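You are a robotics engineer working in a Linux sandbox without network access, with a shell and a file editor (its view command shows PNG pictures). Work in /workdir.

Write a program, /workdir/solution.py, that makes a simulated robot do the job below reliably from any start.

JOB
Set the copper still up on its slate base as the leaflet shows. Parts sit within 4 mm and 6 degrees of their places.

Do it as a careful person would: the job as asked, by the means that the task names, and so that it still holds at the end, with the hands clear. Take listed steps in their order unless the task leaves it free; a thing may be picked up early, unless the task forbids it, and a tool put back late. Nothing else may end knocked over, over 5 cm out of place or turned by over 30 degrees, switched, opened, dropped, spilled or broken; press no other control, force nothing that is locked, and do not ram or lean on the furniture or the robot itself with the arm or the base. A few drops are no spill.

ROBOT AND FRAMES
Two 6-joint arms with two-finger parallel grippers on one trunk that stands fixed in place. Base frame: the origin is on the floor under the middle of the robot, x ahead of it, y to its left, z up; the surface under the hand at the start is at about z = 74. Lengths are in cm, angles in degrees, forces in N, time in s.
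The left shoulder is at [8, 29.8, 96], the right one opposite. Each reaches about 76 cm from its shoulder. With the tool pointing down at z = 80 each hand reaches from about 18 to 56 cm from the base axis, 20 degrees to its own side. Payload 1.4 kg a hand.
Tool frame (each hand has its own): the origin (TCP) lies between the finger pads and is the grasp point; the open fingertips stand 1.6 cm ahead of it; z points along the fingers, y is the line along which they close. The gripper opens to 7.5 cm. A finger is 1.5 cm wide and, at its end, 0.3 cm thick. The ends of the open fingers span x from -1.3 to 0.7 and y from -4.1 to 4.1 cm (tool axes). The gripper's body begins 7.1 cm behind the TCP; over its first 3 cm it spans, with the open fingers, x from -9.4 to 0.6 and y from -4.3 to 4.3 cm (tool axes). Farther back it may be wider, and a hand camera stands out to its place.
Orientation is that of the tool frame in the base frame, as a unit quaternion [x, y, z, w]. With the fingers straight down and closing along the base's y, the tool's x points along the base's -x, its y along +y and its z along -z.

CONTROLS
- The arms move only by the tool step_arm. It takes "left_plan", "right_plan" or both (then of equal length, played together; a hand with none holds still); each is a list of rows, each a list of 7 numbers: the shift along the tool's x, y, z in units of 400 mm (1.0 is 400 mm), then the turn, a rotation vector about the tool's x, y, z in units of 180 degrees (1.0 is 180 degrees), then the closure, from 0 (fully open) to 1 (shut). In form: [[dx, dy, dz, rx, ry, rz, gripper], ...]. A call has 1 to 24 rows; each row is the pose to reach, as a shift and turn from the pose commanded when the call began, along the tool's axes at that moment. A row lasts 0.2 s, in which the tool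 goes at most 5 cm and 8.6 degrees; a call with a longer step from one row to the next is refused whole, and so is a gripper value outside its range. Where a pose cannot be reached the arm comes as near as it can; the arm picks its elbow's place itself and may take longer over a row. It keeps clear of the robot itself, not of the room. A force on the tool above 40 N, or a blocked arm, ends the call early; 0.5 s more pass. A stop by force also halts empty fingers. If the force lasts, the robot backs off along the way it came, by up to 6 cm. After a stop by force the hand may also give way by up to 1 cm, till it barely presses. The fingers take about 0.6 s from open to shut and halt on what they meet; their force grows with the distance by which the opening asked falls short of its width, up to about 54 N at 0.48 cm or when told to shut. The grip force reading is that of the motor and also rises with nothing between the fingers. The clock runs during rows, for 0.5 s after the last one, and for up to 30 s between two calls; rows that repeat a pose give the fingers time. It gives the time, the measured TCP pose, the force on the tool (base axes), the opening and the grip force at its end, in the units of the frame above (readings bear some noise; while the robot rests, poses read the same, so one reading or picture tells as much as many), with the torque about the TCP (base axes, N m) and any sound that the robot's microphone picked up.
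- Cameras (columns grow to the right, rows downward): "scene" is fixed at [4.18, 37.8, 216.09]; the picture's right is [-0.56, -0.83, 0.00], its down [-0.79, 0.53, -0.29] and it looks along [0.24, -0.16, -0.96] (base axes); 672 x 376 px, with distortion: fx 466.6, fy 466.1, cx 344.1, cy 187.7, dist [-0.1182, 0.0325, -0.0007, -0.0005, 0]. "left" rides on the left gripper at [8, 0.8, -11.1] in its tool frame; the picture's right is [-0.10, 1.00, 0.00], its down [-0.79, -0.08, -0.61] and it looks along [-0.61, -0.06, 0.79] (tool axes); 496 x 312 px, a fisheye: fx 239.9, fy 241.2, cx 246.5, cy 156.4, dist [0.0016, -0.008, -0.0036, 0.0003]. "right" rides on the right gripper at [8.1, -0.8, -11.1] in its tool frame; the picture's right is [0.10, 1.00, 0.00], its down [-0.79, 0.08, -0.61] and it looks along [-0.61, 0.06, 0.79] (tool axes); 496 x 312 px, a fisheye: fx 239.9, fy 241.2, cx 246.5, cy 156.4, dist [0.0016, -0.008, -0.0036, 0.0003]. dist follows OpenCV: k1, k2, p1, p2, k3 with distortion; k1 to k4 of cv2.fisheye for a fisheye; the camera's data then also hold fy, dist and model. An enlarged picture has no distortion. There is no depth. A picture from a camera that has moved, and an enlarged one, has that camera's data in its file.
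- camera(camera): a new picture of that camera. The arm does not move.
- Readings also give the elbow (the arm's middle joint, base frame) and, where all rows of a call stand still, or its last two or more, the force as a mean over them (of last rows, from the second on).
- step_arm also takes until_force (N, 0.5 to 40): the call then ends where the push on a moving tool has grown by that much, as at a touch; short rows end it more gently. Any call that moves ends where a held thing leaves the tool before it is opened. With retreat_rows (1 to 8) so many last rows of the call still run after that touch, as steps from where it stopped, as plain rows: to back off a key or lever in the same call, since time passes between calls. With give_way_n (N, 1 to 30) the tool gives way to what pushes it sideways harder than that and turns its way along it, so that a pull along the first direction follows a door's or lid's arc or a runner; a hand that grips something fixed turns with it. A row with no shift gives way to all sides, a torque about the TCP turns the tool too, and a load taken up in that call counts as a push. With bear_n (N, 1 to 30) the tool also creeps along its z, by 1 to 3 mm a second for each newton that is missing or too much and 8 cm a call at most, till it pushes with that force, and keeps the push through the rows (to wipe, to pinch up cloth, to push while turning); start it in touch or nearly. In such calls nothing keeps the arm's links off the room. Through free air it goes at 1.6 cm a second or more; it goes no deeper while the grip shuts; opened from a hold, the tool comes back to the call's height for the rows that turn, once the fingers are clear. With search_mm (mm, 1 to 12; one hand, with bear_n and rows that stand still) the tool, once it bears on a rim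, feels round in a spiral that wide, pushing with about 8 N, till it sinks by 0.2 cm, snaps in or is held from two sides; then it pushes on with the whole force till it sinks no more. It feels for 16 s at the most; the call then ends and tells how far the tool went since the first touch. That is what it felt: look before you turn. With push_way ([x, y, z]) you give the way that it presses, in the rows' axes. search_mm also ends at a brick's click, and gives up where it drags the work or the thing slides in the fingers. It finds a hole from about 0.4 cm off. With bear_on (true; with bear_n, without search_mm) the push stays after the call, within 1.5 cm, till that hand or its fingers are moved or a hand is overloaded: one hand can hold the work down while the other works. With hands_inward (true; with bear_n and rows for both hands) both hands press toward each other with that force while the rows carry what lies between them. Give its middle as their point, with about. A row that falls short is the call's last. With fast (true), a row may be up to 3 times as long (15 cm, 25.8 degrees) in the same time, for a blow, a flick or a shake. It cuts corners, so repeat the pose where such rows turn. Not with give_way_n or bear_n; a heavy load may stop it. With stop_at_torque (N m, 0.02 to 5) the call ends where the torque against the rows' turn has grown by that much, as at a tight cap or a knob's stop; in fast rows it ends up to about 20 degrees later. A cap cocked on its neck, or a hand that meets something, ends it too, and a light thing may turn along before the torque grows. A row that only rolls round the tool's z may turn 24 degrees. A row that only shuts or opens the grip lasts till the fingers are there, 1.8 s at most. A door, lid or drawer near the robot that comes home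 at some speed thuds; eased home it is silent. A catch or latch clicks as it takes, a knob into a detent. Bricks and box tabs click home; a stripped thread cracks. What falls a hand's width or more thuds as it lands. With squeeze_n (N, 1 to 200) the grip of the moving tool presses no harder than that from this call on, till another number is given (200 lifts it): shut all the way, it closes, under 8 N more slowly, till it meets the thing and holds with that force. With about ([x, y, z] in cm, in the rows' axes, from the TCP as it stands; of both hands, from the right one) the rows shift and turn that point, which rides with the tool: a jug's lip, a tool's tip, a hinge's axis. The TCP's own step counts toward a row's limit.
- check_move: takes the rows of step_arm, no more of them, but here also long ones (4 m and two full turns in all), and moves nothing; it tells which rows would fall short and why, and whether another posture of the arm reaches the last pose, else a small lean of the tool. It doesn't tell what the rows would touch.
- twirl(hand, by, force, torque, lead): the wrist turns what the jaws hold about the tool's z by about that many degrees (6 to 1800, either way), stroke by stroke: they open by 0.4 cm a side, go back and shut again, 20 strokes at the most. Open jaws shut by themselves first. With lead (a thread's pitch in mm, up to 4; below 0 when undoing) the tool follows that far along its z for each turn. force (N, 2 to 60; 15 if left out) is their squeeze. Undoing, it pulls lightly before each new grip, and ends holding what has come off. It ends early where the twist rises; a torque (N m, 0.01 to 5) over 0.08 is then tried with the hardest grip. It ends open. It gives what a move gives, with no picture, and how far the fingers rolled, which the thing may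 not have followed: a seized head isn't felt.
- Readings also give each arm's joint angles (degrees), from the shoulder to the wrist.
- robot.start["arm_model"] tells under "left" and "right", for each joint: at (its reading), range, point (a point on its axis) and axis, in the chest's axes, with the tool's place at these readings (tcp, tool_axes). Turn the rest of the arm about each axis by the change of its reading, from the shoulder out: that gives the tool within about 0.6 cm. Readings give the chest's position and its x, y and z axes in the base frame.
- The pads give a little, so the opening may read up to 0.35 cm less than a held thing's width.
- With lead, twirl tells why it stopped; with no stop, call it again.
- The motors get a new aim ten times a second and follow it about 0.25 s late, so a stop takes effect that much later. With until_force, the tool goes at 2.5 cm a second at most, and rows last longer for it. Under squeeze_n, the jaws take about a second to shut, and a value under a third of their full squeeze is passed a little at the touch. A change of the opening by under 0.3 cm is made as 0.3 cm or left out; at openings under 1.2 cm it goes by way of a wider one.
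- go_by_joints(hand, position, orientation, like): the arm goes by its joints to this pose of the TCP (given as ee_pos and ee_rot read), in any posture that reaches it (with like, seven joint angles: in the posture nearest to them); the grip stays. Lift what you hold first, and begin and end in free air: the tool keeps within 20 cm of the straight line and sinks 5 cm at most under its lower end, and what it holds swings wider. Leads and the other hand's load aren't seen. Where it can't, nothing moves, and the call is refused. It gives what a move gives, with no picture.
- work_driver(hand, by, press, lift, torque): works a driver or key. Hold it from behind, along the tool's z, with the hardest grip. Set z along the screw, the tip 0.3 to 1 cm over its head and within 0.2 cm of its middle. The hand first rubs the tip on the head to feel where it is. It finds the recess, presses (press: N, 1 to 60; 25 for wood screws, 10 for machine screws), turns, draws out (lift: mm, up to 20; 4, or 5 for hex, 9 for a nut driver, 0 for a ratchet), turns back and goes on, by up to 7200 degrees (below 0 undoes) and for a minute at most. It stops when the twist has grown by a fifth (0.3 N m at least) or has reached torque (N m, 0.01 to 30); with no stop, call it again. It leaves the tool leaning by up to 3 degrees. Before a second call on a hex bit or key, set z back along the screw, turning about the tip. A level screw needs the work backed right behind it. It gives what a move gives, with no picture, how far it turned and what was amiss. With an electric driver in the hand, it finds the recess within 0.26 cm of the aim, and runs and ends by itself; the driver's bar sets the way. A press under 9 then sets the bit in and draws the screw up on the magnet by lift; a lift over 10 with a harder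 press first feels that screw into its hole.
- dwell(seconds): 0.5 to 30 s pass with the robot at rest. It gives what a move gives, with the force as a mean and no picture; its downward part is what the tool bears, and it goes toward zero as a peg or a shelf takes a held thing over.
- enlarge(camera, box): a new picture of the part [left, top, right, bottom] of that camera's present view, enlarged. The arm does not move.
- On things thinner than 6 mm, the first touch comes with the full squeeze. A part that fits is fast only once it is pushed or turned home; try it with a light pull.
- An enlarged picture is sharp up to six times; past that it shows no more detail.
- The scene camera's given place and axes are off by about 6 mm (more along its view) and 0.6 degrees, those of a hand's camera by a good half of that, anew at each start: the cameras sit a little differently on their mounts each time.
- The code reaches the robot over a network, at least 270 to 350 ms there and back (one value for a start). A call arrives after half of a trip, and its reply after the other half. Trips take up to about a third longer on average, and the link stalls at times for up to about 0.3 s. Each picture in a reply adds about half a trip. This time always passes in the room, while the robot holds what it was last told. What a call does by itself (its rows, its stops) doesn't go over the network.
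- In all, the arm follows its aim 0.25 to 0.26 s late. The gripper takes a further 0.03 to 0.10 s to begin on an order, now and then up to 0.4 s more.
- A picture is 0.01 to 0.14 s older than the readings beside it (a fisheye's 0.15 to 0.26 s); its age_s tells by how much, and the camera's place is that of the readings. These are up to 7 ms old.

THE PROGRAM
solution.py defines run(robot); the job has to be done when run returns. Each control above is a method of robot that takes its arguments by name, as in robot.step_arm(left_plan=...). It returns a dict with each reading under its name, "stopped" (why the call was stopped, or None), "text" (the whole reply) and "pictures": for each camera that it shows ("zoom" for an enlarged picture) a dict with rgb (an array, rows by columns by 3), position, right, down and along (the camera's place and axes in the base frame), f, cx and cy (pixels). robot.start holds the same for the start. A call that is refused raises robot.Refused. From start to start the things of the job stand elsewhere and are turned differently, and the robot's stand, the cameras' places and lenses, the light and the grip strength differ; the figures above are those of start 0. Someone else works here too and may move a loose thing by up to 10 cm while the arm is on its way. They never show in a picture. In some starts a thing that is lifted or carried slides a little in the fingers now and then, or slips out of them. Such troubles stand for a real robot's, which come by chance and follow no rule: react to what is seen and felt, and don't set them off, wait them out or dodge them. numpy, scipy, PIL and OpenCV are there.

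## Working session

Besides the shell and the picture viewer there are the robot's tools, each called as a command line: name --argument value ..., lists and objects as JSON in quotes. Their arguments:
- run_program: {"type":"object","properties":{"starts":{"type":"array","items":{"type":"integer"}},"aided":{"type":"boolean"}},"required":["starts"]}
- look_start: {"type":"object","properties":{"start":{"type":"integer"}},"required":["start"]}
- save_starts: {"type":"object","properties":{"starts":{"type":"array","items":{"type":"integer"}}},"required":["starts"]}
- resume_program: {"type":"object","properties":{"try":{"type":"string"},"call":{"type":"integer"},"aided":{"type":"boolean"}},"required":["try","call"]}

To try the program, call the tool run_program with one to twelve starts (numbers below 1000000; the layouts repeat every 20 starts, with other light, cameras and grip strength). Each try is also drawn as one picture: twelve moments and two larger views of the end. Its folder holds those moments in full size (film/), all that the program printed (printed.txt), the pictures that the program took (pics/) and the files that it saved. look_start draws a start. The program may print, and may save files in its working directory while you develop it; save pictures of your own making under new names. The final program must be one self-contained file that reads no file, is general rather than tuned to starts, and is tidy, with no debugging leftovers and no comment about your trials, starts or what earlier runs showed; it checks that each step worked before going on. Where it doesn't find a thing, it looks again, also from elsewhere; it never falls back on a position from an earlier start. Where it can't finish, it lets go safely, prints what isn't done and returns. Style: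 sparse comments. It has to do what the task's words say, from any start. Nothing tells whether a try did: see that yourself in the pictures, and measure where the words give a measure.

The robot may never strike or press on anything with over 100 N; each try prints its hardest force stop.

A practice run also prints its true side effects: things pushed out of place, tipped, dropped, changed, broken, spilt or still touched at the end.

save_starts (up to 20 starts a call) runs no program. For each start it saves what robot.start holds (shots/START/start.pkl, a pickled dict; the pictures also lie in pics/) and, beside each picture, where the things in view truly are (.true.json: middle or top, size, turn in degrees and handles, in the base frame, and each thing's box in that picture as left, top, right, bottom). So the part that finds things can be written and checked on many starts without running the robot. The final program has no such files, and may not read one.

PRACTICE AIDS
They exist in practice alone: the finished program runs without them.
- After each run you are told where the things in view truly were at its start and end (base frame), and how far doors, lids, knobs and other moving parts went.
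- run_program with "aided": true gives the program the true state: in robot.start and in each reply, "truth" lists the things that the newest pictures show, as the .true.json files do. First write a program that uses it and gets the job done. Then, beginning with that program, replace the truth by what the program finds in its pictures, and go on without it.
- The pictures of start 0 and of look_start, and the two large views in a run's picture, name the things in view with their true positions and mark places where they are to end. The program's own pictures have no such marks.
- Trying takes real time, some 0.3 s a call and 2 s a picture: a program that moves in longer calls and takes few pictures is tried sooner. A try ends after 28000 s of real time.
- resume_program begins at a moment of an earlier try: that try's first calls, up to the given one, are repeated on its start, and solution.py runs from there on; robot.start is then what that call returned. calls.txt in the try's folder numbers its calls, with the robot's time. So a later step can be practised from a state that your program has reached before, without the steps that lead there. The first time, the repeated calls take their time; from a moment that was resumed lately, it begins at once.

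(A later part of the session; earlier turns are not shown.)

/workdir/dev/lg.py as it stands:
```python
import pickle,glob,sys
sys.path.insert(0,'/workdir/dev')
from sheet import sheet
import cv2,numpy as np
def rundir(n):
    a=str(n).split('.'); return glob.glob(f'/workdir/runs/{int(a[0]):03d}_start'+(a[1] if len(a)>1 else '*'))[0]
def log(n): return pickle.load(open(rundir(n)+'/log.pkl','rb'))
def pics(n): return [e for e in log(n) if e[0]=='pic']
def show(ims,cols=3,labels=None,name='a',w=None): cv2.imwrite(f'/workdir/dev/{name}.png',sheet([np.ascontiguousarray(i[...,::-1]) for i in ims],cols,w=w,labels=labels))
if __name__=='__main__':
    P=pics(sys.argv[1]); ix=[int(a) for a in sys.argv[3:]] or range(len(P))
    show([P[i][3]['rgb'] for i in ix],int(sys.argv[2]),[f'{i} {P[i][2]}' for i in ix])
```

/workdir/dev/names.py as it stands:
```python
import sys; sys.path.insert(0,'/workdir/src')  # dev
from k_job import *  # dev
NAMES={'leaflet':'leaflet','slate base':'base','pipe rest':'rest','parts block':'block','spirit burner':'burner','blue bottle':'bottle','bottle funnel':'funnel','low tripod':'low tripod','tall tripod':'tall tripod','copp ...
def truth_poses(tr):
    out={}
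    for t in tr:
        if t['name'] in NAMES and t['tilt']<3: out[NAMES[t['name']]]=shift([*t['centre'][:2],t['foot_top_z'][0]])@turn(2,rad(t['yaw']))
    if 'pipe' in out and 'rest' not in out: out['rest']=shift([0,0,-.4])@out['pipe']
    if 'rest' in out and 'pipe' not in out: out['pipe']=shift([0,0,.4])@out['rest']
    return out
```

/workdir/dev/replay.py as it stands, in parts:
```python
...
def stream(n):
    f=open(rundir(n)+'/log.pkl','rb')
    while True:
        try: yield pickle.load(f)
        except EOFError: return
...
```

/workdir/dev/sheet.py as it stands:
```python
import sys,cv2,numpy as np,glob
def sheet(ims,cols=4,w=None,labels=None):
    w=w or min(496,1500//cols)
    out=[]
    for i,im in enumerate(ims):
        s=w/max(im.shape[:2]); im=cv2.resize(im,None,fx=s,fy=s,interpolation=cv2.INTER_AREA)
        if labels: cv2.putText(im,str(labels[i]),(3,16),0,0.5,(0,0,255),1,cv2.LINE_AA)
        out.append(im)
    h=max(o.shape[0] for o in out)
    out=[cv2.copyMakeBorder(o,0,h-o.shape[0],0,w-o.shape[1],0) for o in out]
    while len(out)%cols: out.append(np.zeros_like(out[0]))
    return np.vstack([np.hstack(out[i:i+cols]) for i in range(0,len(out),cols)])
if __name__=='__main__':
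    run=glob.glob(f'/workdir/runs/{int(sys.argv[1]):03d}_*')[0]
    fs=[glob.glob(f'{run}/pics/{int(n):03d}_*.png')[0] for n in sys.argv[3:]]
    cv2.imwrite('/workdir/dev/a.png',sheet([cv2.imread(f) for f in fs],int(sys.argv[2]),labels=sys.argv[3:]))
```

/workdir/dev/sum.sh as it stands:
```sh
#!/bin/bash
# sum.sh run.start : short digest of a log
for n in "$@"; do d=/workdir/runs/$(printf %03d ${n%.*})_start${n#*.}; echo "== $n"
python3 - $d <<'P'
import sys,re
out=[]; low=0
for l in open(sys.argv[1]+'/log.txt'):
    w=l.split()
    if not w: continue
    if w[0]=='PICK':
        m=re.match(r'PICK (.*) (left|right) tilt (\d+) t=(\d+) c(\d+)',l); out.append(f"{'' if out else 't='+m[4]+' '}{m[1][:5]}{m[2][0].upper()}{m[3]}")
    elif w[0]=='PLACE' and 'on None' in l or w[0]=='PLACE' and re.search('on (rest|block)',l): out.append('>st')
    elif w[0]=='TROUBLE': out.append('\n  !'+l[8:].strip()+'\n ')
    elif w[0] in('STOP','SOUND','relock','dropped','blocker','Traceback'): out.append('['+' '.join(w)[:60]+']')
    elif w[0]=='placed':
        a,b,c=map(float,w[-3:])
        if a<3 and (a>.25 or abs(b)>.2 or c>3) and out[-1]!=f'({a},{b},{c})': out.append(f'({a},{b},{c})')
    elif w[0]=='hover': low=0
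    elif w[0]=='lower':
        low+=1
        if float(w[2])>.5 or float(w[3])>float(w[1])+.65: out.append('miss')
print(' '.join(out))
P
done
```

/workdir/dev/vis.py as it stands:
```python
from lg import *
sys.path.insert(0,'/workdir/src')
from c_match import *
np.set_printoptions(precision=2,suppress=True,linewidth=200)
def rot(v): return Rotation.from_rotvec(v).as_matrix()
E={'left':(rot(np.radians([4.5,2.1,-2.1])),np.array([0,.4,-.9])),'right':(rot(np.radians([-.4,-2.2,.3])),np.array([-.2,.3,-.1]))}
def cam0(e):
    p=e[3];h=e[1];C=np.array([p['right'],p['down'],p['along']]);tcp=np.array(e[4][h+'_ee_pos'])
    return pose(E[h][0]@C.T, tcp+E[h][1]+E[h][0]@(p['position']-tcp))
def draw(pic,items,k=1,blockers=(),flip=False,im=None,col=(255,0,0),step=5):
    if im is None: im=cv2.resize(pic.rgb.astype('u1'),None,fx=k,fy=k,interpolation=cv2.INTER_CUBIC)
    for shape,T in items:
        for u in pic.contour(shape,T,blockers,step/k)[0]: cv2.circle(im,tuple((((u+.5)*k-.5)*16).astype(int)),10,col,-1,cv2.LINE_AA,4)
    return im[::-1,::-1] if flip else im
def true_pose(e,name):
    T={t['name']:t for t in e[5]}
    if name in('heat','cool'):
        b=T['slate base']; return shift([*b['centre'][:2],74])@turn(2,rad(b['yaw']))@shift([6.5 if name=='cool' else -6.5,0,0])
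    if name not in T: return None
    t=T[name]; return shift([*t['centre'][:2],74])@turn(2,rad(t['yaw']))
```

run_program --starts '[61,62,63,67,69,70,73,78]' --aided true

```text
start 61: the program ran to its end; ended at 521 s after 215 calls; force stops 0; side effects: none; picture: runs/019_start61/film.png
truly, at the start (base frame, cm): slate base middle [58.5, 4.8, 75.2], turned -93.0 degrees; spirit burner middle [30.5, 43.3, 75.8], turned 124.0 degrees; low tripod middle [41.3, 39.4, 76.7], turned 119.0 degrees; copper pot middle [62.6, 25.8, 77.3], turned -82.0 degrees; steam plate middle [26.3, 16.9, 75.3], turned 150.0 degrees; copper column middle [57.6, 41.2, 76.9], turned -91.0 degrees; lavender basket middle [29.4, -9.6, 76.2], turned 123.0 degrees; copper dome middle [50.3, 58.3, 76.9], turned 22.0 degrees; blue bottle middle [51.9, -42.4, 76.7], turned -110.0 degrees; bottle funnel middle [45.1, -6.6, 75.6], turned 84.0 degrees; tall tripod middle [54.0, -31.0, 78.9], turned -147.0 degrees; cooling bucket middle [54.5, -18.1, 77.5], turned -53.0 degrees; cooling coil middle [43.0, -32.7, 78.9], turned 68.0 degrees; swan-neck pipe middle [41.6, 7.3, 78.0], turned -105.0 degrees; dial thermometer middle [43.6, -13.2, 75.3], turned 155.0 degrees; parts block middle [34.0, -25.0, 75.0], turned -90.0 degrees
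truly, at the end (base frame, cm): slate base middle [58.5, 4.8, 75.2], turned -93.0 degrees; spirit burner middle [58.8, 11.2, 77.6], turned 89.0 degrees; low tripod middle [28.9, 6.0, 76.7], turned 120.0 degrees; copper pot middle [62.6, 25.8, 77.3], turned -82.0 degrees; steam plate middle [26.3, 16.9, 75.3], turned 150.0 degrees; copper column middle [57.6, 41.2, 76.9], turned -91.0 degrees; lavender basket middle [29.4, -9.6, 76.2], turned 123.0 degrees; copper dome middle [50.3, 58.3, 76.9], turned 22.0 degrees; blue bottle middle [58.1, -1.8, 78.5], turned -63.0 degrees; bottle funnel middle [42.7, -2.0, 75.1], turned 93.0 degrees; tall tripod middle [54.0, -31.0, 78.9], turned -147.0 degrees; cooling bucket middle [54.5, -18.1, 77.5], turned -53.0 degrees; cooling coil middle [43.0, -32.7, 78.9], turned 68.0 degrees; swan-neck pipe middle [41.6, 7.3, 78.0], turned -105.0 degrees; dial thermometer middle [43.6, -13.2, 75.3], turned 155.0 degrees; parts block middle [34.0, -25.0, 75.0], turned -90.0 degrees
Stopped: the funnel would not be seated
Not in place: funnel, low tripod, tall tripod, pot, bucket, steam plate, coil, column, basket, dome, pipe, thermometer
521 70

start 62: the program ran to its end; ended at 1410 s after 637 calls; force stops 0; side effects: none; picture: runs/019_start62/film.png
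truly, at the start (base frame, cm): slate base middle [51.0, -6.7, 75.2], turned -92.0 degrees; spirit burner middle [31.1, 13.2, 75.8], turned 5.0 degrees; low tripod middle [34.2, 21.4, 76.7], turned -125.0 degrees; copper pot middle [42.3, 34.8, 77.3], turned 122.0 degrees; steam plate middle [46.2, 18.8, 75.3], turned -44.0 degrees; copper column middle [62.6, 28.3, 76.9], turned -56.0 degrees; lavender basket middle [53.6, 32.3, 76.2], turned 41.0 degrees; copper dome middle [28.4, 37.5, 76.9], turned 90.0 degrees; blue bottle middle [40.8, -6.1, 76.7], turned 152.0 degrees; bottle funnel middle [49.4, -48.0, 75.6], turned -174.0 degrees; tall tripod middle [46.0, -34.2, 78.9], turned 113.0 degrees; cooling bucket middle [61.7, -38.5, 77.5], turned -34.0 degrees; cooling coil middle [67.8, -14.0, 78.9], turned -67.0 degrees; swan-neck pipe middle [32.6, -3.0, 78.0], turned -91.0 degrees; dial thermometer middle [55.7, -25.6, 75.3], turned 30.0 degrees; pipe rest middle [32.6, -3.0, 76.3], turned -91.0 degrees
truly, at the end (base frame, cm): slate base middle [51.0, -6.7, 75.2], turned -92.0 degrees; spirit burner middle [51.1, -0.2, 77.6], turned -118.0 degrees; low tripod middle [51.2, -0.1, 78.5], turned 149.0 degrees; copper pot middle [51.1, -0.1, 83.8], turned 31.0 degrees; steam plate middle [51.1, -0.1, 87.1], turned -22.0 degrees; copper column middle [51.1, -0.2, 89.2], turned 44.0 degrees; lavender basket middle [51.2, -0.3, 91.1], turned 21.0 degrees; copper dome middle [51.1, -0.2, 94.2], turned -31.0 degrees; blue bottle middle [50.8, -13.3, 78.5], turned 84.0 degrees; bottle funnel middle [50.8, -13.2, 81.8], turned -23.0 degrees; tall tripod middle [50.7, -13.3, 80.7], turned 148.0 degrees; cooling bucket middle [50.6, -13.2, 88.4], turned -121.0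 degrees; cooling coil middle [50.6, -13.3, 88.9], turned -125.0 degrees; swan-neck pipe middle [45.1, -3.1, 76.5], turned -86.0 degrees; dial thermometer middle [61.1, -18.0, 75.3], turned -80.0 degrees; parts block middle [34.0, -30.0, 75.0], turned -90.0 degrees
Stopped: the pipe would not be seated
Not in place: pipe, thermometer
1409 99

start 63: the program ran to its end; ended at 422 s after 183 calls; force stops 0; side effects: none; picture: runs/019_start63/film.png
truly, at the start (base frame, cm): slate base middle [47.7, -7.2, 75.2], turned 171.0 degrees; spirit burner middle [29.1, 34.4, 75.8], turned 1.0 degrees; low tripod middle [49.8, 12.8, 76.7], turned 39.0 degrees; copper pot middle [52.2, 38.4, 77.3], turned -167.0 degrees; steam plate middle [23.6, 16.0, 75.3], turned 31.0 degrees; copper column middle [35.3, 43.4, 76.9], turned -112.0 degrees; lavender basket middle [33.6, 12.1, 76.2], turned 38.0 degrees; copper dome middle [38.9, 28.0, 76.9], turned -81.0 degrees; blue bottle middle [58.8, -20.3, 76.7], turned 118.0 degrees; bottle funnel middle [60.9, -27.7, 75.6], turned 86.0 degrees; tall tripod middle [42.7, -29.1, 78.9], turned -22.0 degrees; cooling bucket middle [55.1, -40.1, 77.5], turned -80.0 degrees; cooling coil middle [44.0, -40.0, 78.9], turned -97.0 degrees; swan-neck pipe middle [27.7, -18.2, 78.0], turned -103.0 degrees; dial thermometer middle [40.7, -50.5, 75.3], turned -165.0 degrees; pipe rest middle [27.7, -18.2, 76.3], turned -103.0 degrees
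truly, at the end (base frame, cm): slate base middle [47.7, -7.2, 75.2], turned 171.0 degrees; spirit burner middle [54.1, -8.2, 77.6], turned -8.0 degrees; low tripod middle [54.1, -8.3, 78.5], turned 52.0 degrees; copper pot middle [52.2, 38.4, 77.3], turned -167.0 degrees; steam plate middle [23.6, 16.0, 75.3], turned 31.0 degrees; copper column middle [35.3, 43.4, 76.9], turned -112.0 degrees; lavender basket middle [33.6, 12.1, 76.2], turned 38.0 degrees; copper dome middle [38.9, 28.0, 76.9], turned -81.0 degrees; blue bottle middle [41.3, -6.1, 78.5], turned 109.0 degrees; bottle funnel middle [41.3, -6.1, 81.8], turned 157.0 degrees; tall tripod middle [33.2, -13.9, 77.6], turned -3.0 degrees; cooling bucket middle [55.1, -40.1, 77.5], turned -80.0 degrees; cooling coil middle [44.0, -40.0, 78.9], turned -97.0 degrees; swan-neck pipe middle [27.7, -18.2, 78.0], turned -103.0 degrees; dial thermometer middle [40.7, -50.5, 75.3], turned -165.0 degrees; parts block middle [29.0, -40.0, 75.0], turned -90.0 degrees
Stopped: the tall tripod would not be seated
Not in place: tall tripod, pot, bucket, steam plate, coil, column, basket, dome, pipe, thermometer
421 52

start 67: the program ran to its end; ended at 1028 s after 502 calls; force stops 0; side effects: none; picture: runs/019_start67/film.png
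truly, at the start (base frame, cm): slate base middle [52.9, 2.6, 75.2], turned -71.0 degrees; spirit burner middle [40.4, 31.3, 75.8], turned 110.0 degrees; low tripod middle [57.3, 54.3, 76.7], turned -23.0 degrees; copper pot middle [63.5, 31.7, 77.3], turned 121.0 degrees; steam plate middle [47.9, 27.9, 75.3], turned 84.0 degrees; copper column middle [32.1, 40.1, 76.9], turned 52.0 degrees; lavender basket middle [34.4, 20.5, 76.2], turned -87.0 degrees; copper dome middle [42.3, 42.8, 76.9], turned -158.0 degrees; blue bottle middle [29.4, -11.9, 76.7], turned -73.0 degrees; bottle funnel middle [42.3, -15.8, 75.6], turned -118.0 degrees; tall tripod middle [52.5, -26.2, 78.9], turned 123.0 degrees; cooling bucket middle [69.8, -21.4, 77.5], turned 44.0 degrees; cooling coil middle [36.7, -42.3, 78.9], turned 166.0 degrees; swan-neck pipe middle [34.5, 1.4, 78.0], turned -86.0 degrees; dial thermometer middle [70.1, -11.4, 75.3], turned 114.0 degrees; pipe rest middle [34.5, 1.4, 76.3], turned -86.0 degrees
truly, at the end (base frame, cm): slate base middle [52.9, 2.6, 75.2], turned -71.0 degrees; spirit burner middle [50.8, 8.8, 77.6], turned 70.0 degrees; low tripod middle [50.8, 8.7, 78.5], turned -71.0 degrees; copper pot middle [50.8, 8.7, 83.8], turned 92.0 degrees; steam plate middle [50.8, 8.6, 87.1], turned 24.0 degrees; copper column middle [50.8, 8.6, 89.2], turned -58.0 degrees; lavender basket middle [50.9, 8.6, 91.1], turned -67.0 degrees; copper dome middle [50.9, 8.7, 94.2], turned -148.0 degrees; blue bottle middle [55.0, -3.5, 78.5], turned -50.0 degrees; bottle funnel middle [55.0, -3.5, 81.8], turned -43.0 degrees; tall tripod middle [55.0, -3.6, 80.7], turned 169.0 degrees; cooling bucket middle [54.9, -3.5, 88.4], turned 64.0 degrees; cooling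 coil middle [54.9, -3.6, 88.9], turned -81.0 degrees; swan-neck pipe middle [52.9, 2.6, 96.4], turned -72.0 degrees; dial thermometer middle [50.8, 8.8, 99.9], turned 133.0 degrees; parts block middle [34.0, -25.0, 75.0], turned -90.0 degrees
The still is set up.
1028 63

start 69: the program ran to its end; ended at 810 s after 333 calls; force stops 0; side effects: none; picture: runs/019_start69/film.png
truly, at the start (base frame, cm): slate base middle [43.2, -1.3, 75.2], turned -81.0 degrees; spirit burner middle [26.4, 36.2, 75.8], turned 86.0 degrees; low tripod middle [56.3, 38.7, 76.7], turned -82.0 degrees; copper pot middle [51.3, 20.2, 77.3], turned -169.0 degrees; steam plate middle [58.1, 30.9, 75.3], turned 8.0 degrees; copper column middle [35.2, 19.2, 76.9], turned 136.0 degrees; lavender basket middle [47.7, 47.2, 76.2], turned 25.0 degrees; copper dome middle [36.3, 31.9, 76.9], turned 7.0 degrees; blue bottle middle [40.1, -33.3, 76.7], turned 97.0 degrees; bottle funnel middle [30.3, -44.5, 75.6], turned 133.0 degrees; tall tripod middle [64.4, -22.0, 78.9], turned 73.0 degrees; cooling bucket middle [41.6, -22.2, 77.5], turned -153.0 degrees; cooling coil middle [29.2, -11.1, 78.9], turned -29.0 degrees; swan-neck pipe middle [30.4, 3.0, 78.0], turned -89.0 degrees; dial thermometer middle [52.5, -47.0, 75.3], turned -178.0 degrees; parts block middle [29.0, -30.0, 75.0], turned -90.0 degrees
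truly, at the end (base frame, cm): slate base middle [43.2, -1.3, 75.2], turned -81.0 degrees; spirit burner middle [42.1, 5.1, 77.6], turned 25.0 degrees; low tripod middle [47.7, 32.9, 76.7], turned 160.0 degrees; copper pot middle [51.3, 20.2, 77.3], turned -169.0 degrees; steam plate middle [58.1, 30.9, 75.3], turned 8.0 degrees; copper column middle [35.2, 19.2, 76.9], turned 136.0 degrees; lavender basket middle [47.7, 47.2, 76.2], turned 25.0 degrees; copper dome middle [36.0, 32.1, 76.9], turned 6.0 degrees; blue bottle middle [44.2, -7.7, 78.5], turned 76.0 degrees; bottle funnel middle [44.2, -7.7, 81.8], turned -129.0 degrees; tall tripod middle [64.4, -22.0, 78.9], turned 73.0 degrees; cooling bucket middle [41.6, -22.2, 77.5], turned -153.0 degrees; cooling coil middle [29.2, -11.1, 78.9], turned -29.0 degrees; swan-neck pipe middle [30.4, 3.0, 78.0], turned -89.0 degrees; dial thermometer middle [52.5, -47.0, 75.3], turned -178.0 degrees; parts block middle [29.0, -30.0, 75.0], turned -90.0 degrees
Stopped: the low tripod would not be seated
Not in place: low tripod, tall tripod, pot, bucket, steam plate, coil, column, basket, dome, pipe, thermometer
810 121

start 70: the program ran to its end; ended at 1325 s after 613 calls; force stops 0; side effects: none; picture: runs/019_start70/film.png
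truly, at the start (base frame, cm): slate base middle [53.7, 9.8, 75.2], turned 177.0 degrees; spirit burner middle [31.8, 27.0, 75.8], turned 167.0 degrees; low tripod middle [41.6, 39.0, 76.7], turned 163.0 degrees; copper pot middle [41.9, 27.0, 77.3], turned 132.0 degrees; steam plate middle [51.2, 55.3, 75.3], turned 100.0 degrees; copper column middle [31.6, 56.0, 76.9], turned 163.0 degrees; lavender basket middle [60.7, 36.9, 76.2], turned 100.0 degrees; copper dome middle [57.1, 26.3, 76.9], turned -157.0 degrees; blue bottle middle [41.6, -8.5, 76.7], turned 14.0 degrees; bottle funnel middle [46.5, -35.3, 75.6], turned -177.0 degrees; tall tripod middle [61.7, -4.9, 78.9], turned 126.0 degrees; cooling bucket middle [54.5, -14.2, 77.5], turned 75.0 degrees; cooling coil middle [59.7, -23.1, 78.9], turned 59.0 degrees; swan-neck pipe middle [33.0, -3.7, 78.0], turned -74.0 degrees; dial thermometer middle [55.6, -29.6, 75.3], turned -174.0 degrees; parts block middle [34.0, -25.0, 75.0], turned -90.0 degrees
truly, at the end (base frame, cm): slate base middle [53.7, 9.8, 75.2], turned 177.0 degrees; spirit burner middle [60.2, 9.5, 77.6], turned -145.0 degrees; low tripod middle [60.1, 9.6, 78.5], turned 177.0 degrees; copper pot middle [60.2, 9.5, 83.8], turned 170.0 degrees; steam plate middle [60.3, 9.5, 87.1], turned 44.0 degrees; copper column middle [60.2, 9.5, 89.2], turned 31.0 degrees; lavender basket middle [60.4, 9.5, 91.1], turned 59.0 degrees; copper dome middle [60.2, 9.5, 94.2], turned 161.0 degrees; blue bottle middle [47.3, 10.1, 78.5], turned 107.0 degrees; bottle funnel middle [47.3, 10.1, 81.8], turned -168.0 degrees; tall tripod middle [47.3, 10.2, 80.7], turned 177.0 degrees; cooling bucket middle [47.3, 10.1, 88.4], turned 123.0 degrees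; cooling coil middle [47.3, 10.1, 88.9], turned 89.0 degrees; swan-neck pipe middle [39.8, -7.0, 74.9], turned -81.0 degrees; dial thermometer middle [55.6, -29.6, 75.3], turned -174.0 degrees; parts block middle [34.0, -25.0, 75.0], turned -90.0 degrees
Stopped: the pipe would not be seated
Not in place: pipe, thermometer
1325 90

start 73: the program ran to its end; ended at 317 s after 123 calls; force stops 0; side effects: none; picture: runs/019_start73/film.png
truly, at the start (base frame, cm): slate base middle [60.3, -0.6, 75.2], turned 6.0 degrees; spirit burner middle [48.9, 55.7, 75.8], turned 77.0 degrees; low tripod middle [45.9, 43.0, 76.7], turned 127.0 degrees; copper pot middle [36.8, 23.9, 77.3], turned 109.0 degrees; steam plate middle [59.7, 27.4, 75.3], turned -107.0 degrees; copper column middle [33.8, 42.3, 76.9], turned 125.0 degrees; lavender basket middle [63.5, 42.6, 76.2], turned 172.0 degrees; copper dome middle [50.3, 21.2, 76.9], turned -79.0 degrees; blue bottle middle [64.2, -21.2, 76.7], turned 178.0 degrees; bottle funnel middle [50.9, -30.5, 75.6], turned -38.0 degrees; tall tripod middle [45.3, -14.8, 78.9], turned 157.0 degrees; cooling bucket middle [30.7, -8.7, 77.5], turned -68.0 degrees; cooling coil middle [51.1, -45.0, 78.9], turned -93.0 degrees; swan-neck pipe middle [40.2, 4.1, 78.0], turned -99.0 degrees; dial thermometer middle [67.1, -30.6, 75.3], turned -102.0 degrees; parts block middle [34.0, -25.0, 75.0], turned -90.0 degrees
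truly, at the end (base frame, cm): slate base middle [60.3, -0.6, 75.2], turned 6.0 degrees; spirit burner middle [53.9, -1.4, 77.6], turned -23.0 degrees; low tripod middle [45.9, 43.0, 76.7], turned 127.0 degrees; copper pot middle [36.8, 23.9, 77.3], turned 109.0 degrees; steam plate middle [59.7, 27.4, 75.3], turned -107.0 degrees; copper column middle [33.8, 42.3, 76.9], turned 125.0 degrees; lavender basket middle [63.5, 42.6, 76.2], turned 172.0 degrees; copper dome middle [50.3, 21.2, 76.9], turned -79.0 degrees; blue bottle middle [72.3, -14.8, 75.5], turned 97.0 degrees; bottle funnel middle [50.9, -30.5, 75.6], turned -38.0 degrees; tall tripod middle [45.3, -14.8, 78.9], turned 157.0 degrees; cooling bucket middle [30.7, -8.7, 77.5], turned -68.0 degrees; cooling coil middle [51.1, -45.0, 78.9], turned -93.0 degrees; swan-neck pipe middle [40.2, 4.1, 78.0], turned -99.0 degrees; dial thermometer middle [67.1, -30.6, 75.3], turned -102.0 degrees; parts block middle [34.0, -25.0, 75.0], turned -90.0 degrees
Stopped: the bottle would not be seated
Not in place: bottle, funnel, low tripod, tall tripod, pot, bucket, steam plate, coil, column, basket, dome, pipe, thermometer
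317 47

start 78: the program ran to its end; ended at 1717 s after 820 calls; force stops 0; side effects: none; picture: runs/019_start78/film.png
truly, at the start (base frame, cm): slate base middle [56.4, 4.3, 75.2], turned 179.0 degrees; spirit burner middle [39.4, 47.6, 75.8], turned -77.0 degrees; low tripod middle [31.4, 50.6, 76.7], turned 61.0 degrees; copper pot middle [54.3, 35.4, 77.3], turned -108.0 degrees; steam plate middle [32.6, 37.4, 75.3], turned -85.0 degrees; copper column middle [42.7, 23.2, 76.9], turned -96.0 degrees; lavender basket middle [53.9, 24.0, 76.2], turned 160.0 degrees; copper dome middle [54.6, 46.6, 76.9], turned -63.0 degrees; blue bottle middle [37.9, -0.9, 76.7], turned -68.0 degrees; bottle funnel middle [33.8, -41.9, 75.6], turned -156.0 degrees; tall tripod middle [48.3, -40.7, 78.9], turned 95.0 degrees; cooling bucket middle [68.0, -8.5, 77.5], turned -167.0 degrees; cooling coil middle [44.3, -16.0, 78.9], turned -12.0 degrees; swan-neck pipe middle [31.5, 8.4, 78.0], turned -89.0 degrees; dial thermometer middle [31.6, -9.0, 75.3], turned -159.0 degrees; parts block middle [34.0, -25.0, 75.0], turned -90.0 degrees
truly, at the end (base frame, cm): slate base middle [56.4, 4.3, 75.2], turned 179.0 degrees; spirit burner middle [62.8, 4.2, 77.6], turned -86.0 degrees; low tripod middle [62.9, 4.1, 78.5], turned -61.0 degrees; copper pot middle [63.0, 4.1, 83.8], turned -179.0 degrees; steam plate middle [63.0, 4.0, 87.1], turned -66.0 degrees; copper column middle [63.0, 4.0, 89.2], turned -66.0 degrees; copper dome middle [63.0, 4.0, 94.2], turned -78.0 degrees; blue bottle middle [49.9, 4.4, 78.5], turned -89.0 degrees; bottle funnel middle [49.8, 4.4, 81.8], turned -27.0 degrees; tall tripod middle [50.0, 4.4, 80.7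], turned 178.0 degrees; cooling bucket middle [50.0, 4.5, 88.4], turned -96.0 degrees; cooling coil middle [50.0, 4.6, 88.9], turned 8.0 degrees; swan-neck pipe middle [56.5, 4.3, 96.4], turned 178.0 degrees; dial thermometer middle [39.7, -8.6, 75.3], turned -179.0 degrees; parts block middle [34.0, -25.0, 75.0], turned -90.0 degrees
Stopped: not found: thermometer
Not in place: thermometer
1717 97
```

```bash
cd /workdir/dev; for s in 61 62 63 67 69 70 73 78; do head -1 ../runs/019_start$s/log.txt; ./sum.sh 19.$s; done 2>&1 | cut -c1-260
```

```text
TODO funnel bucket thermometer
== 19.61
t=89 burneL35 [STOP call 45: stopped in row 20 (left hand): the held thing ] 
  !stopped in row 20 (left hand): the held thing left the tool; the commanded pose is now the measured one t=126 c45
  [dropped burner] [blocker low tripod] low tL35 >st burneL60 
  !the burner is not where it was t=242 c96
  burneL35 bottlR35 funneR35 
  !induced t=404 c173
  [dropped funnel]
TODO funnel bucket steam plate basket pipe bottle column
== 19.62
t=80 burneR35 bottlR35 
  !induced t=170 c72
  [dropped bottle] bottlR35 funneR35 
  !induced t=278 c118
  [dropped funnel] funneR20 low tL35 tall R35 potL35 buckeR35 
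  !induced t=687 c303
  [dropped bucket] buckeR130 >st buckeL55 steamL35 
  !induced t=886 c394
  [dropped steam plate] steamL35 coilR45 
  !the coil is not where it was t=971 c435
  coilR60 columL35 
  !induced t=1097 c493
  [dropped column] columL35 baskeL40 
  !induced t=1217 c550
  [dropped basket] baskeL40 domeL40 pipeL45 [SOUND heard: thud] 
  !induced t=1369 c622
  [dropped pipe]
TODO pipe pot
== 19.63
t=80 burneL55 bottlR35 funneR35 low tR40 tall R35 [STOP call 158: stopped in row 6 (right hand): the held thing] 
  !stopped in row 6 (right hand): the held thing left the tool; the commanded pose is now the measured one t=353 c158
  
  !the tall tripod is not where it was t=362 c163
  [dropped tall tripod]
TODO 
== 19.67
t=109 burneL35 bottlL35 miss funneR35 low tL35 tall R40 potL35 buckeR50 steamL35 coilR50 columL35 baskeL35 domeL35 pipeL57 
  !the pipe is not where it was t=873 c423
  pipeL45 thermR55
TODO pot low tripod
== 19.69
t=92 burneL35 bottlR35 funneR35 low tL35 
  !induced t=307 c135
  [dropped low tripod] low tL35 
  !the low tripod is not where it was t=576 c233
  low tL35 
  !the low tripod is not where it was t=626 c254
  low tR55 
  !the low tripod is not where it was t=666 c269
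  low tL5 
  !the low tripod is not where it was t=699 c281
  low tL10 
  !the low tripod is not where it was t=746 c304
  [relock low tripod 0.37] 
  !the low tripod is not where it was t=764 c311
  [relock low tripod 0.30] 
  !the low tripod is not where it was t=771 c316
  [relock low tripod 0.31] 
  !the low tripod is not where it was t=779 c321
  [relock low tripod 0.29] >st
TODO tall tripod pipe coil
== 19.70
t=103 burneL35 bottlL35 funneR35 low tL35 tall R40 
  !induced t=384 c168
  [dropped tall tripod] tall L40 potL35 buckeR40 steamL35 coilR50 
  !induced t=714 c332
  [dropped coil] coilR120 >st coilR55 (0.35,-0.05,1.5) columL40 baskeL45 domeL45 pipeR56 [SOUND heard: thud] 
  !induced t=1100 c520
  [dropped pipe]
TODO pipe coil burner bottle bucket thermometer
== 19.73
t=86 burneL35 
  !the burner is not where it was t=99 c32
  burneL35 
  !induced t=143 c52
  [dropped burner] burneL30 bottlR55 
  !induced t=259 c106
  [dropped bottle]
TODO low tripod bucket dome thermometer
== 19.78
t=73 burneL35 miss bottlL35 funneR35 low tL40 
  !induced t=336 c153
  [dropped low tripod] [blocker pot] potL60 >st low tL80 >st low tL60 tall R35 potR55 buckeR50 
  !induced t=733 c353
  [dropped bucket] buckeR35 steamL45 coilL35 columL50 baskeL50 domeL55 
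  !induced t=1145 c562
  [dropped dome] domeL55 pipeR56 miss thermL55 [SOUND heard: thud] 
  !induced t=1374 c683
  [dropped thermometer]
```

```bash
cd /workdir/dev; cat sv.py mv.py replay.py; for s in 61 62 63 70 73 78; do echo == $s; awk '/dropped/{n=NR} {l[NR]=$0} END{for(i=n;i<=NR&&i<n+16;i++) print l[i]}' ../runs/019_start$s/log.txt | cut -c1-130; done
```

```text
# sv.py run cols zoom pic[:thing] ... : pictures with the logged belief drawn in
from replay import *
from names import *
from vis import draw
def views(n,want,f=None):
    P={}; S={}
    for e in stream(n):
        if e[0]=='pic' and e[1] in want: P[e[1]]=e
        if e[0]=='state' and e[1] in want: S[e[1]]=e[2]
    if os.environ.get('RF'):
        import an3
        for e in an3.load(f'/tmp/rf{n}.pkl'):
            if e[0]=='state' and e[1] in want: S[e[1]].update(e[2]); S[e[1]]['tools'][e[2]['arm']]=(e[2]['tool'],e[2]['width'])
    return P,S
def getpic(e):
    z=dict(e[3]); z['rgb']=cv2.imdecode(z['rgb'],1)[...,::-1]; return Picture(z)
if __name__=='__main__':
    n,cols,W=sys.argv[1],int(sys.argv[2]),int(sys.argv[3]); A=[a.split(':') for a in sys.argv[4:]]; P,S=views(n,[int(a[0]) for a in A]); ims=[]
    for a in A:
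        k=int(a[0]); pic=getpic(P[k]); s=S.get(k); z=1
        if s:
            back=inv(s['cam']); items={m:(SHAPES[m],back@T) for m,T in s['things'].items()}
            if len(a)>1 and a[1]!='raw':
                u=pic.project(apply(items[a[1]][1],SHAPES[a[1]].corners)); c=(u.min(0)+u.max(0))/2; r=(u.max(0)-u.min(0)).max()*.58; z=W/2/r
        else: items={}
        im=cv2.resize(pic.rgb.astype('u1'),None,fx=z,fy=z,interpolation=cv2.INTER_CUBIC)
        if a[-1]!='raw':
            for m,it in items.items():
                if apply(it[1],it[0].middle)[2]>3: draw(pic,[it],z,[v for o,v in items.items() if o!=m]+[(hand(round(w,1),.1),back@T) for T,w in s['tools'].values()],im=im,col=(0,255,0),step=7)
        im=cv2.getRectSubPix(im,(W,W),tuple(c*z)) if z!=1 else cv2.resize(im,(W,W),interpolation=cv2.INTER_AREA)
        ims.append(im[::-1,::-1])
    show(ims,cols,[':'.join(a) for a in A])
# mv.py cols width run:pic[:thing][:raw] ... : like sv.py, over several runs
import sys,subprocess,cv2
from sheet import sheet
cols,W=int(sys.argv[1]),sys.argv[2]; runs={}
for a in sys.argv[3:]: runs.setdefault(a.split(':')[0],[]).append(a.split(':',1)[1])
ims={}
for n,v in runs.items():
    subprocess.run(['python3','sv.py',n,str(len(v)),W,*v],check=True); im=cv2.imread('a.png'); w=im.shape[1]//len(v)
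    for k,x in enumerate(v): ims[n+':'+x]=im[:,k*w:k*w+w].copy(); cv2.putText(ims[n+':'+x],n,(4,36),0,.5,(0,0,255),1)
cv2.imwrite('a.png',sheet([ims[a] for a in sys.argv[3:]],cols))
# replays a logged run through a program (same calls assumed)
from lg import *
import os,time
def stream(n):
    f=open(rundir(n)+'/log.pkl','rb')
    while True:
        try: yield pickle.load(f)
        except EOFError: return
class End(BaseException): pass
class Replay:
    Refused=ValueError
    def __init__(s,n):
        s.d=rundir(n); s.L=[e for e in stream(n) if e[0] in('start','step','pic')]; s.start=s.L[0][1]; s.i=0; s.png=sorted(glob.glob(s.d+'/pics/*zoom.png'),key=lambda f:int(os.path.basename(f).split('_')[0]))
    def nxt(s,k):
        s.i+=1
        if s.i>=len(s.L) or s.L[s.i][0]!=k: raise End(s.i)
        return s.L[s.i]
    def step_arm(s,**k): return s.nxt('step')[3]
    def enlarge(s,**k):
        e=s.nxt('pic'); z=dict(e[3]); z['rgb']=cv2.imread(s.png[e[1]-1])[...,::-1] if e[1]<=len(s.png) else cv2.imdecode(z['rgb'],1)[...,::-1]
        return dict(pictures=dict(zoom=z),truth=e[4])
if __name__=='__main__':
    import importlib; m=importlib.import_module(sys.argv[1])
    for n in sys.argv[2:]:
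        r=Replay(n); d=f'/tmp/rp{n}'; os.makedirs(d,exist_ok=True); os.chdir(d)
        try: m.run(r)
        except End as e: print('end',e,len(r.L))
== 61
     dropped funnel
   p67 c180 rest:74 pipe:76 bottle:62 thermo:44 bucket:68 burner:67 block:84 basket:58 low tr:68 base:78
   p67 c180
   p68 c182 bottle:63 bucket:65 thermo:47 rest:77 pipe:80 block:76 burner:74 basket:59 tall t:65 base:80
     sighted steam plate 0 0.95 0.00 0.03 0 58.42 -2.84 77.16
   p68 c182
   p69 c184 rest:75 low tr:71 pipe:78 steam :73 burner:68 base:76
   p69 c184
   p70 c186 basket:57 block:78 rest:72 pipe:86 low tr:66 thermo:49 bucket:66 steam :79 base:82
   p70 c186
   p71 c188 dome:77 column:58
     sighted dome 0 0.73 0.00 1.00 0 51.35 57.61 76.82
   p71 c188
   p72 c190 pot:63 burner:68 column:62 base:77
   p72 c190
   p73 c192 bottle:67 bucket:68 burner:73 thermo:59 tall t:63 base:78
== 62
     dropped pipe
   p229 c628 rest:35 low tr:23 pot:67 tall t:40 block:78 column:79 dome:83 base:79
     sighted pipe 1 0.74 0.00 1.00 0 45.20 -3.31 76.51
   p229 c628
   p230 c630 low tr:34 burner:68 pot:66 tall t:41 bottle:59 rest:14 funnel:62 base:72
     sighted pipe 1 0.86 0.00 0.94 1 45.33 -3.67 76.30
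   p230 c630
     plan pipe inf
   p231 c634 pipe:54 low tr:48 burner:66 pot:62 tall t:56 bottle:63 rest:28 column:51 funnel:65 dome:61 base:85
     plan pipe inf
   p232 c636 pipe:57 low tr:57 burner:61 pot:61 tall t:49 bottle:66 rest:25 column:57 funnel:60 bucket:86 dome:61 base:88
== 63
     dropped tall tripod
   p65 c166 funnel:64 bottle:67 tall t:18 low tr:50 pipe:79 base:81
   p66 c168 funnel:60 bottle:68 tall t:10 low tr:52 burner:70 rest:37 pipe:59 base:80
   p67 c170 funnel:55 bottle:68 tall t:12 low tr:50 burner:54 rest:33 pipe:56 base:81
   p68 c175 bottle:78 funnel:70 low tr:63 rest:51 pipe:75 basket:65 base:82
     sighted tall tripod 1 0.82 0.00 0.99 0 33.90 -13.88 77.42
   p68 c175
   p69 c178 rest:60 pipe:54 bottle:67 funnel:68 base:60
     sighted steam plate 0 0.78 0.00 0.03 1 42.37 -5.56 77.20
     sighted tall tripod 1 0.66 0.00 0.87 1 33.84 -13.89 77.62
   p69 c178
     plan tall tripod inf
   p70 c180 tall t:63 rest:70 pipe:62 bottle:67 funnel:69 base:64
     plan tall tripod inf
   p71 c182 tall t:63 rest:73 pipe:65 bottle:68 funnel:69 base:63
== 70
     dropped pipe
   p200 c529 rest:63 block:83 tall t:60 bucket:71 coil:45 thermo:59 base:79
   p200 c529
   p201 c531 rest:63 block:80 tall t:59 bottle:75 bucket:73 coil:44 thermo:55 base:75
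   p201 c531
   p202 c533 pot:73 tall t:57 column:65 thermo:57 rest:63 bucket:68 coil:41 base:82
   p202 c533
   p203 c535 tall t:49 bottle:69 bucket:62 coil:48 rest:61 low tr:48 base:89
   p203 c535
   p204 c537
   p204 c537
   p205 c539
   p205 c539
   p206 c541 rest:81 block:82 tall t:41 base:81
   p206 c541
   p207 c543 pot:59 column:47 tall t:56 bucket:71 dome:62 coil:47 base:83
== 73
     dropped bottle
   p39 c115 burner:71 tall t:61 thermo:59 base:79
     sighted bottle 1 0.88 0.00 1.00 0 72.58 -16.81 75.09
   p39 c115
   p40 c118 base:80
     sighted bottle 1 0.84 0.00 1.00 1 72.11 -16.45 75.72
   p40 c118
     plan bottle inf
   p41 c120 bottle:69 base:77
     plan bottle inf
   p42 c122 bottle:68 base:82
== 78
     dropped thermometer
   p276 c689 tall t:59 bottle:61 block:67 rest:96 bucket:71 coil:43 pot:80 pipe:67 column:56 base:90
   p276 c689
   p277 c691 block:74 rest:81 tall t:53 bottle:50 funnel:58 bucket:73 coil:49 base:90
     sighted thermometer 1 0.66 0.00 0.80 0 46.78 5.02 77.05
   p277 c691
   p278 c693 low tr:56 pot:79 tall t:62 column:80 bottle:76 bucket:79 coil:48 dome:64 pipe:79 base:84
   p278 c693
   p279 c695 tall t:61 low tr:54 bucket:81 pot:80 rest:76 base:91
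   p279 c695
   p280 c697
   p280 c697
   p281 c700 block:68
   p281 c700
   p282 c702 rest:73 base:92
   p282 c702
```

```bash
cd /workdir/dev; rm -f a.png; python3 mv.py 3 400 19.61:67:raw 19.62:231:raw 19.63:70:raw 19.70:200:raw 19.78:276:raw 19.73:41:raw; for s in 61 69 70 78; do echo == $s;  awk '/dropped/{n=NR} {l[NR]=$0} END{for(i=n;i<=NR;i++) print l[i]}' ../runs/019_start$s/log.txt | grep -E "sighted (funnel|low|pipe|therm)|plan|PICK" | head -12; done; python3 - <<'E'
from replay import *
for n,name in (('19.61','bottle funnel'),('19.62','swan-neck pipe'),('19.63','tall tripod'),('19.69','low tripod'),('19.70','swan-neck pipe'),('19.73','blue bottle'),('19.78','dial thermometer')):
    last=None
    for e in stream(n):
        if e[0]=='pic' and e[4]:
            for t in e[4]:
                if t['name']==name:
                    s=(np.round(t['centre']).tolist(),t['tilt'],t['yaw'])
                    if s!=last and (last is None or s[1]>20 or last[1]>20): print(n,e[1],s) if t['centre'][2]<79.5 else 0
                    last=s
E
```

```text
== 61
     sighted thermometer 0 0.52 0.00 0.64 0 29.14 60.40 75.40
     sighted funnel 1 0.67 0.00 1.00 0 41.95 -3.28 75.10
     sighted funnel 1 0.68 0.00 1.00 1 42.60 -2.91 75.22
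     plan funnel inf
     plan funnel inf
== 69
     sighted low tripod 0 0.64 0.00 0.87 0 40.21 26.76 76.69
     sighted low tripod 0 0.64 0.00 1.00 0 40.19 26.55 76.70
     sighted low tripod 0 0.58 0.00 0.90 1 40.29 26.61 76.67
     plan low tripod 1.85
PICK low tripod left tilt 35 t=562 c228 cpu 88
     sighted low tripod 0 0.72 0.00 0.97 0 40.27 26.58 76.68
     sighted low tripod 0 0.72 0.00 0.94 0 40.16 26.64 76.71
     sighted low tripod 0 0.73 0.00 1.00 0 40.32 26.50 76.71
     sighted low tripod 0 0.70 0.00 1.00 1 40.32 26.50 76.71
     plan low tripod 2.81
PICK low tripod left tilt 35 t=615 c249 cpu 101
     sighted low tripod 0 0.65 0.00 1.00 0 40.23 26.45 76.69
== 70
     sighted pipe 1 0.67 0.00 0.70 0 39.28 -5.90 74.22
     sighted pipe 1 0.96 0.00 0.84 0 39.12 -6.43 74.79
     sighted pipe 1 0.86 0.00 1.00 0 38.99 -6.32 74.84
     sighted pipe 1 0.71 0.00 0.66 0 39.88 -6.89 73.73
     sighted pipe 1 0.83 0.00 1.00 1 39.41 -6.18 74.70
     plan pipe inf
     plan pipe inf
== 78
     sighted thermometer 1 0.66 0.00 0.80 0 46.78 5.02 77.05
     sighted thermometer 0 0.71 0.00 1.00 0 37.28 -8.78 75.29
     sighted thermometer 1 0.60 0.00 0.09 0 93.82 62.96 73.98
     sighted thermometer 0 0.70 0.00 1.00 0 37.24 -8.44 75.29
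     sighted thermometer 0 0.72 0.00 1.00 0 37.29 -7.82 75.33
     sighted thermometer 1 0.79 0.00 0.71 0 46.99 5.26 77.05
19.61 1 ([45.0, -7.0, 76.0], 0, 84.0)
19.61 67 ([43.0, -2.0, 75.0], 61, 93.0)
19.62 1 ([33.0, -3.0, 78.0], 0, -91.0)
19.62 229 ([45.0, -3.0, 76.0], 92, -86.0)
19.63 1 ([43.0, -29.0, 79.0], 0, -22.0)
19.63 63 ([33.0, -14.0, 78.0], 82, -3.0)
19.69 1 ([56.0, 39.0, 77.0], 0, -82.0)
19.69 54 ([40.0, 27.0, 77.0], 180, -114.0)
19.69 119 ([40.0, 27.0, 79.0], 179, -114.0)
19.69 131 ([47.0, 33.0, 79.0], 179, -180.0)
19.70 1 ([33.0, -4.0, 78.0], 0, -74.0)
19.70 200 ([40.0, -7.0, 75.0], 95, -81.0)
19.73 1 ([64.0, -21.0, 77.0], 0, 178.0)
19.73 39 ([72.0, -15.0, 76.0], 91, 97.0)
19.78 1 ([32.0, -9.0, 75.0], 0, -159.0)
19.78 276 ([40.0, -9.0, 75.0], 180, -179.0)
```

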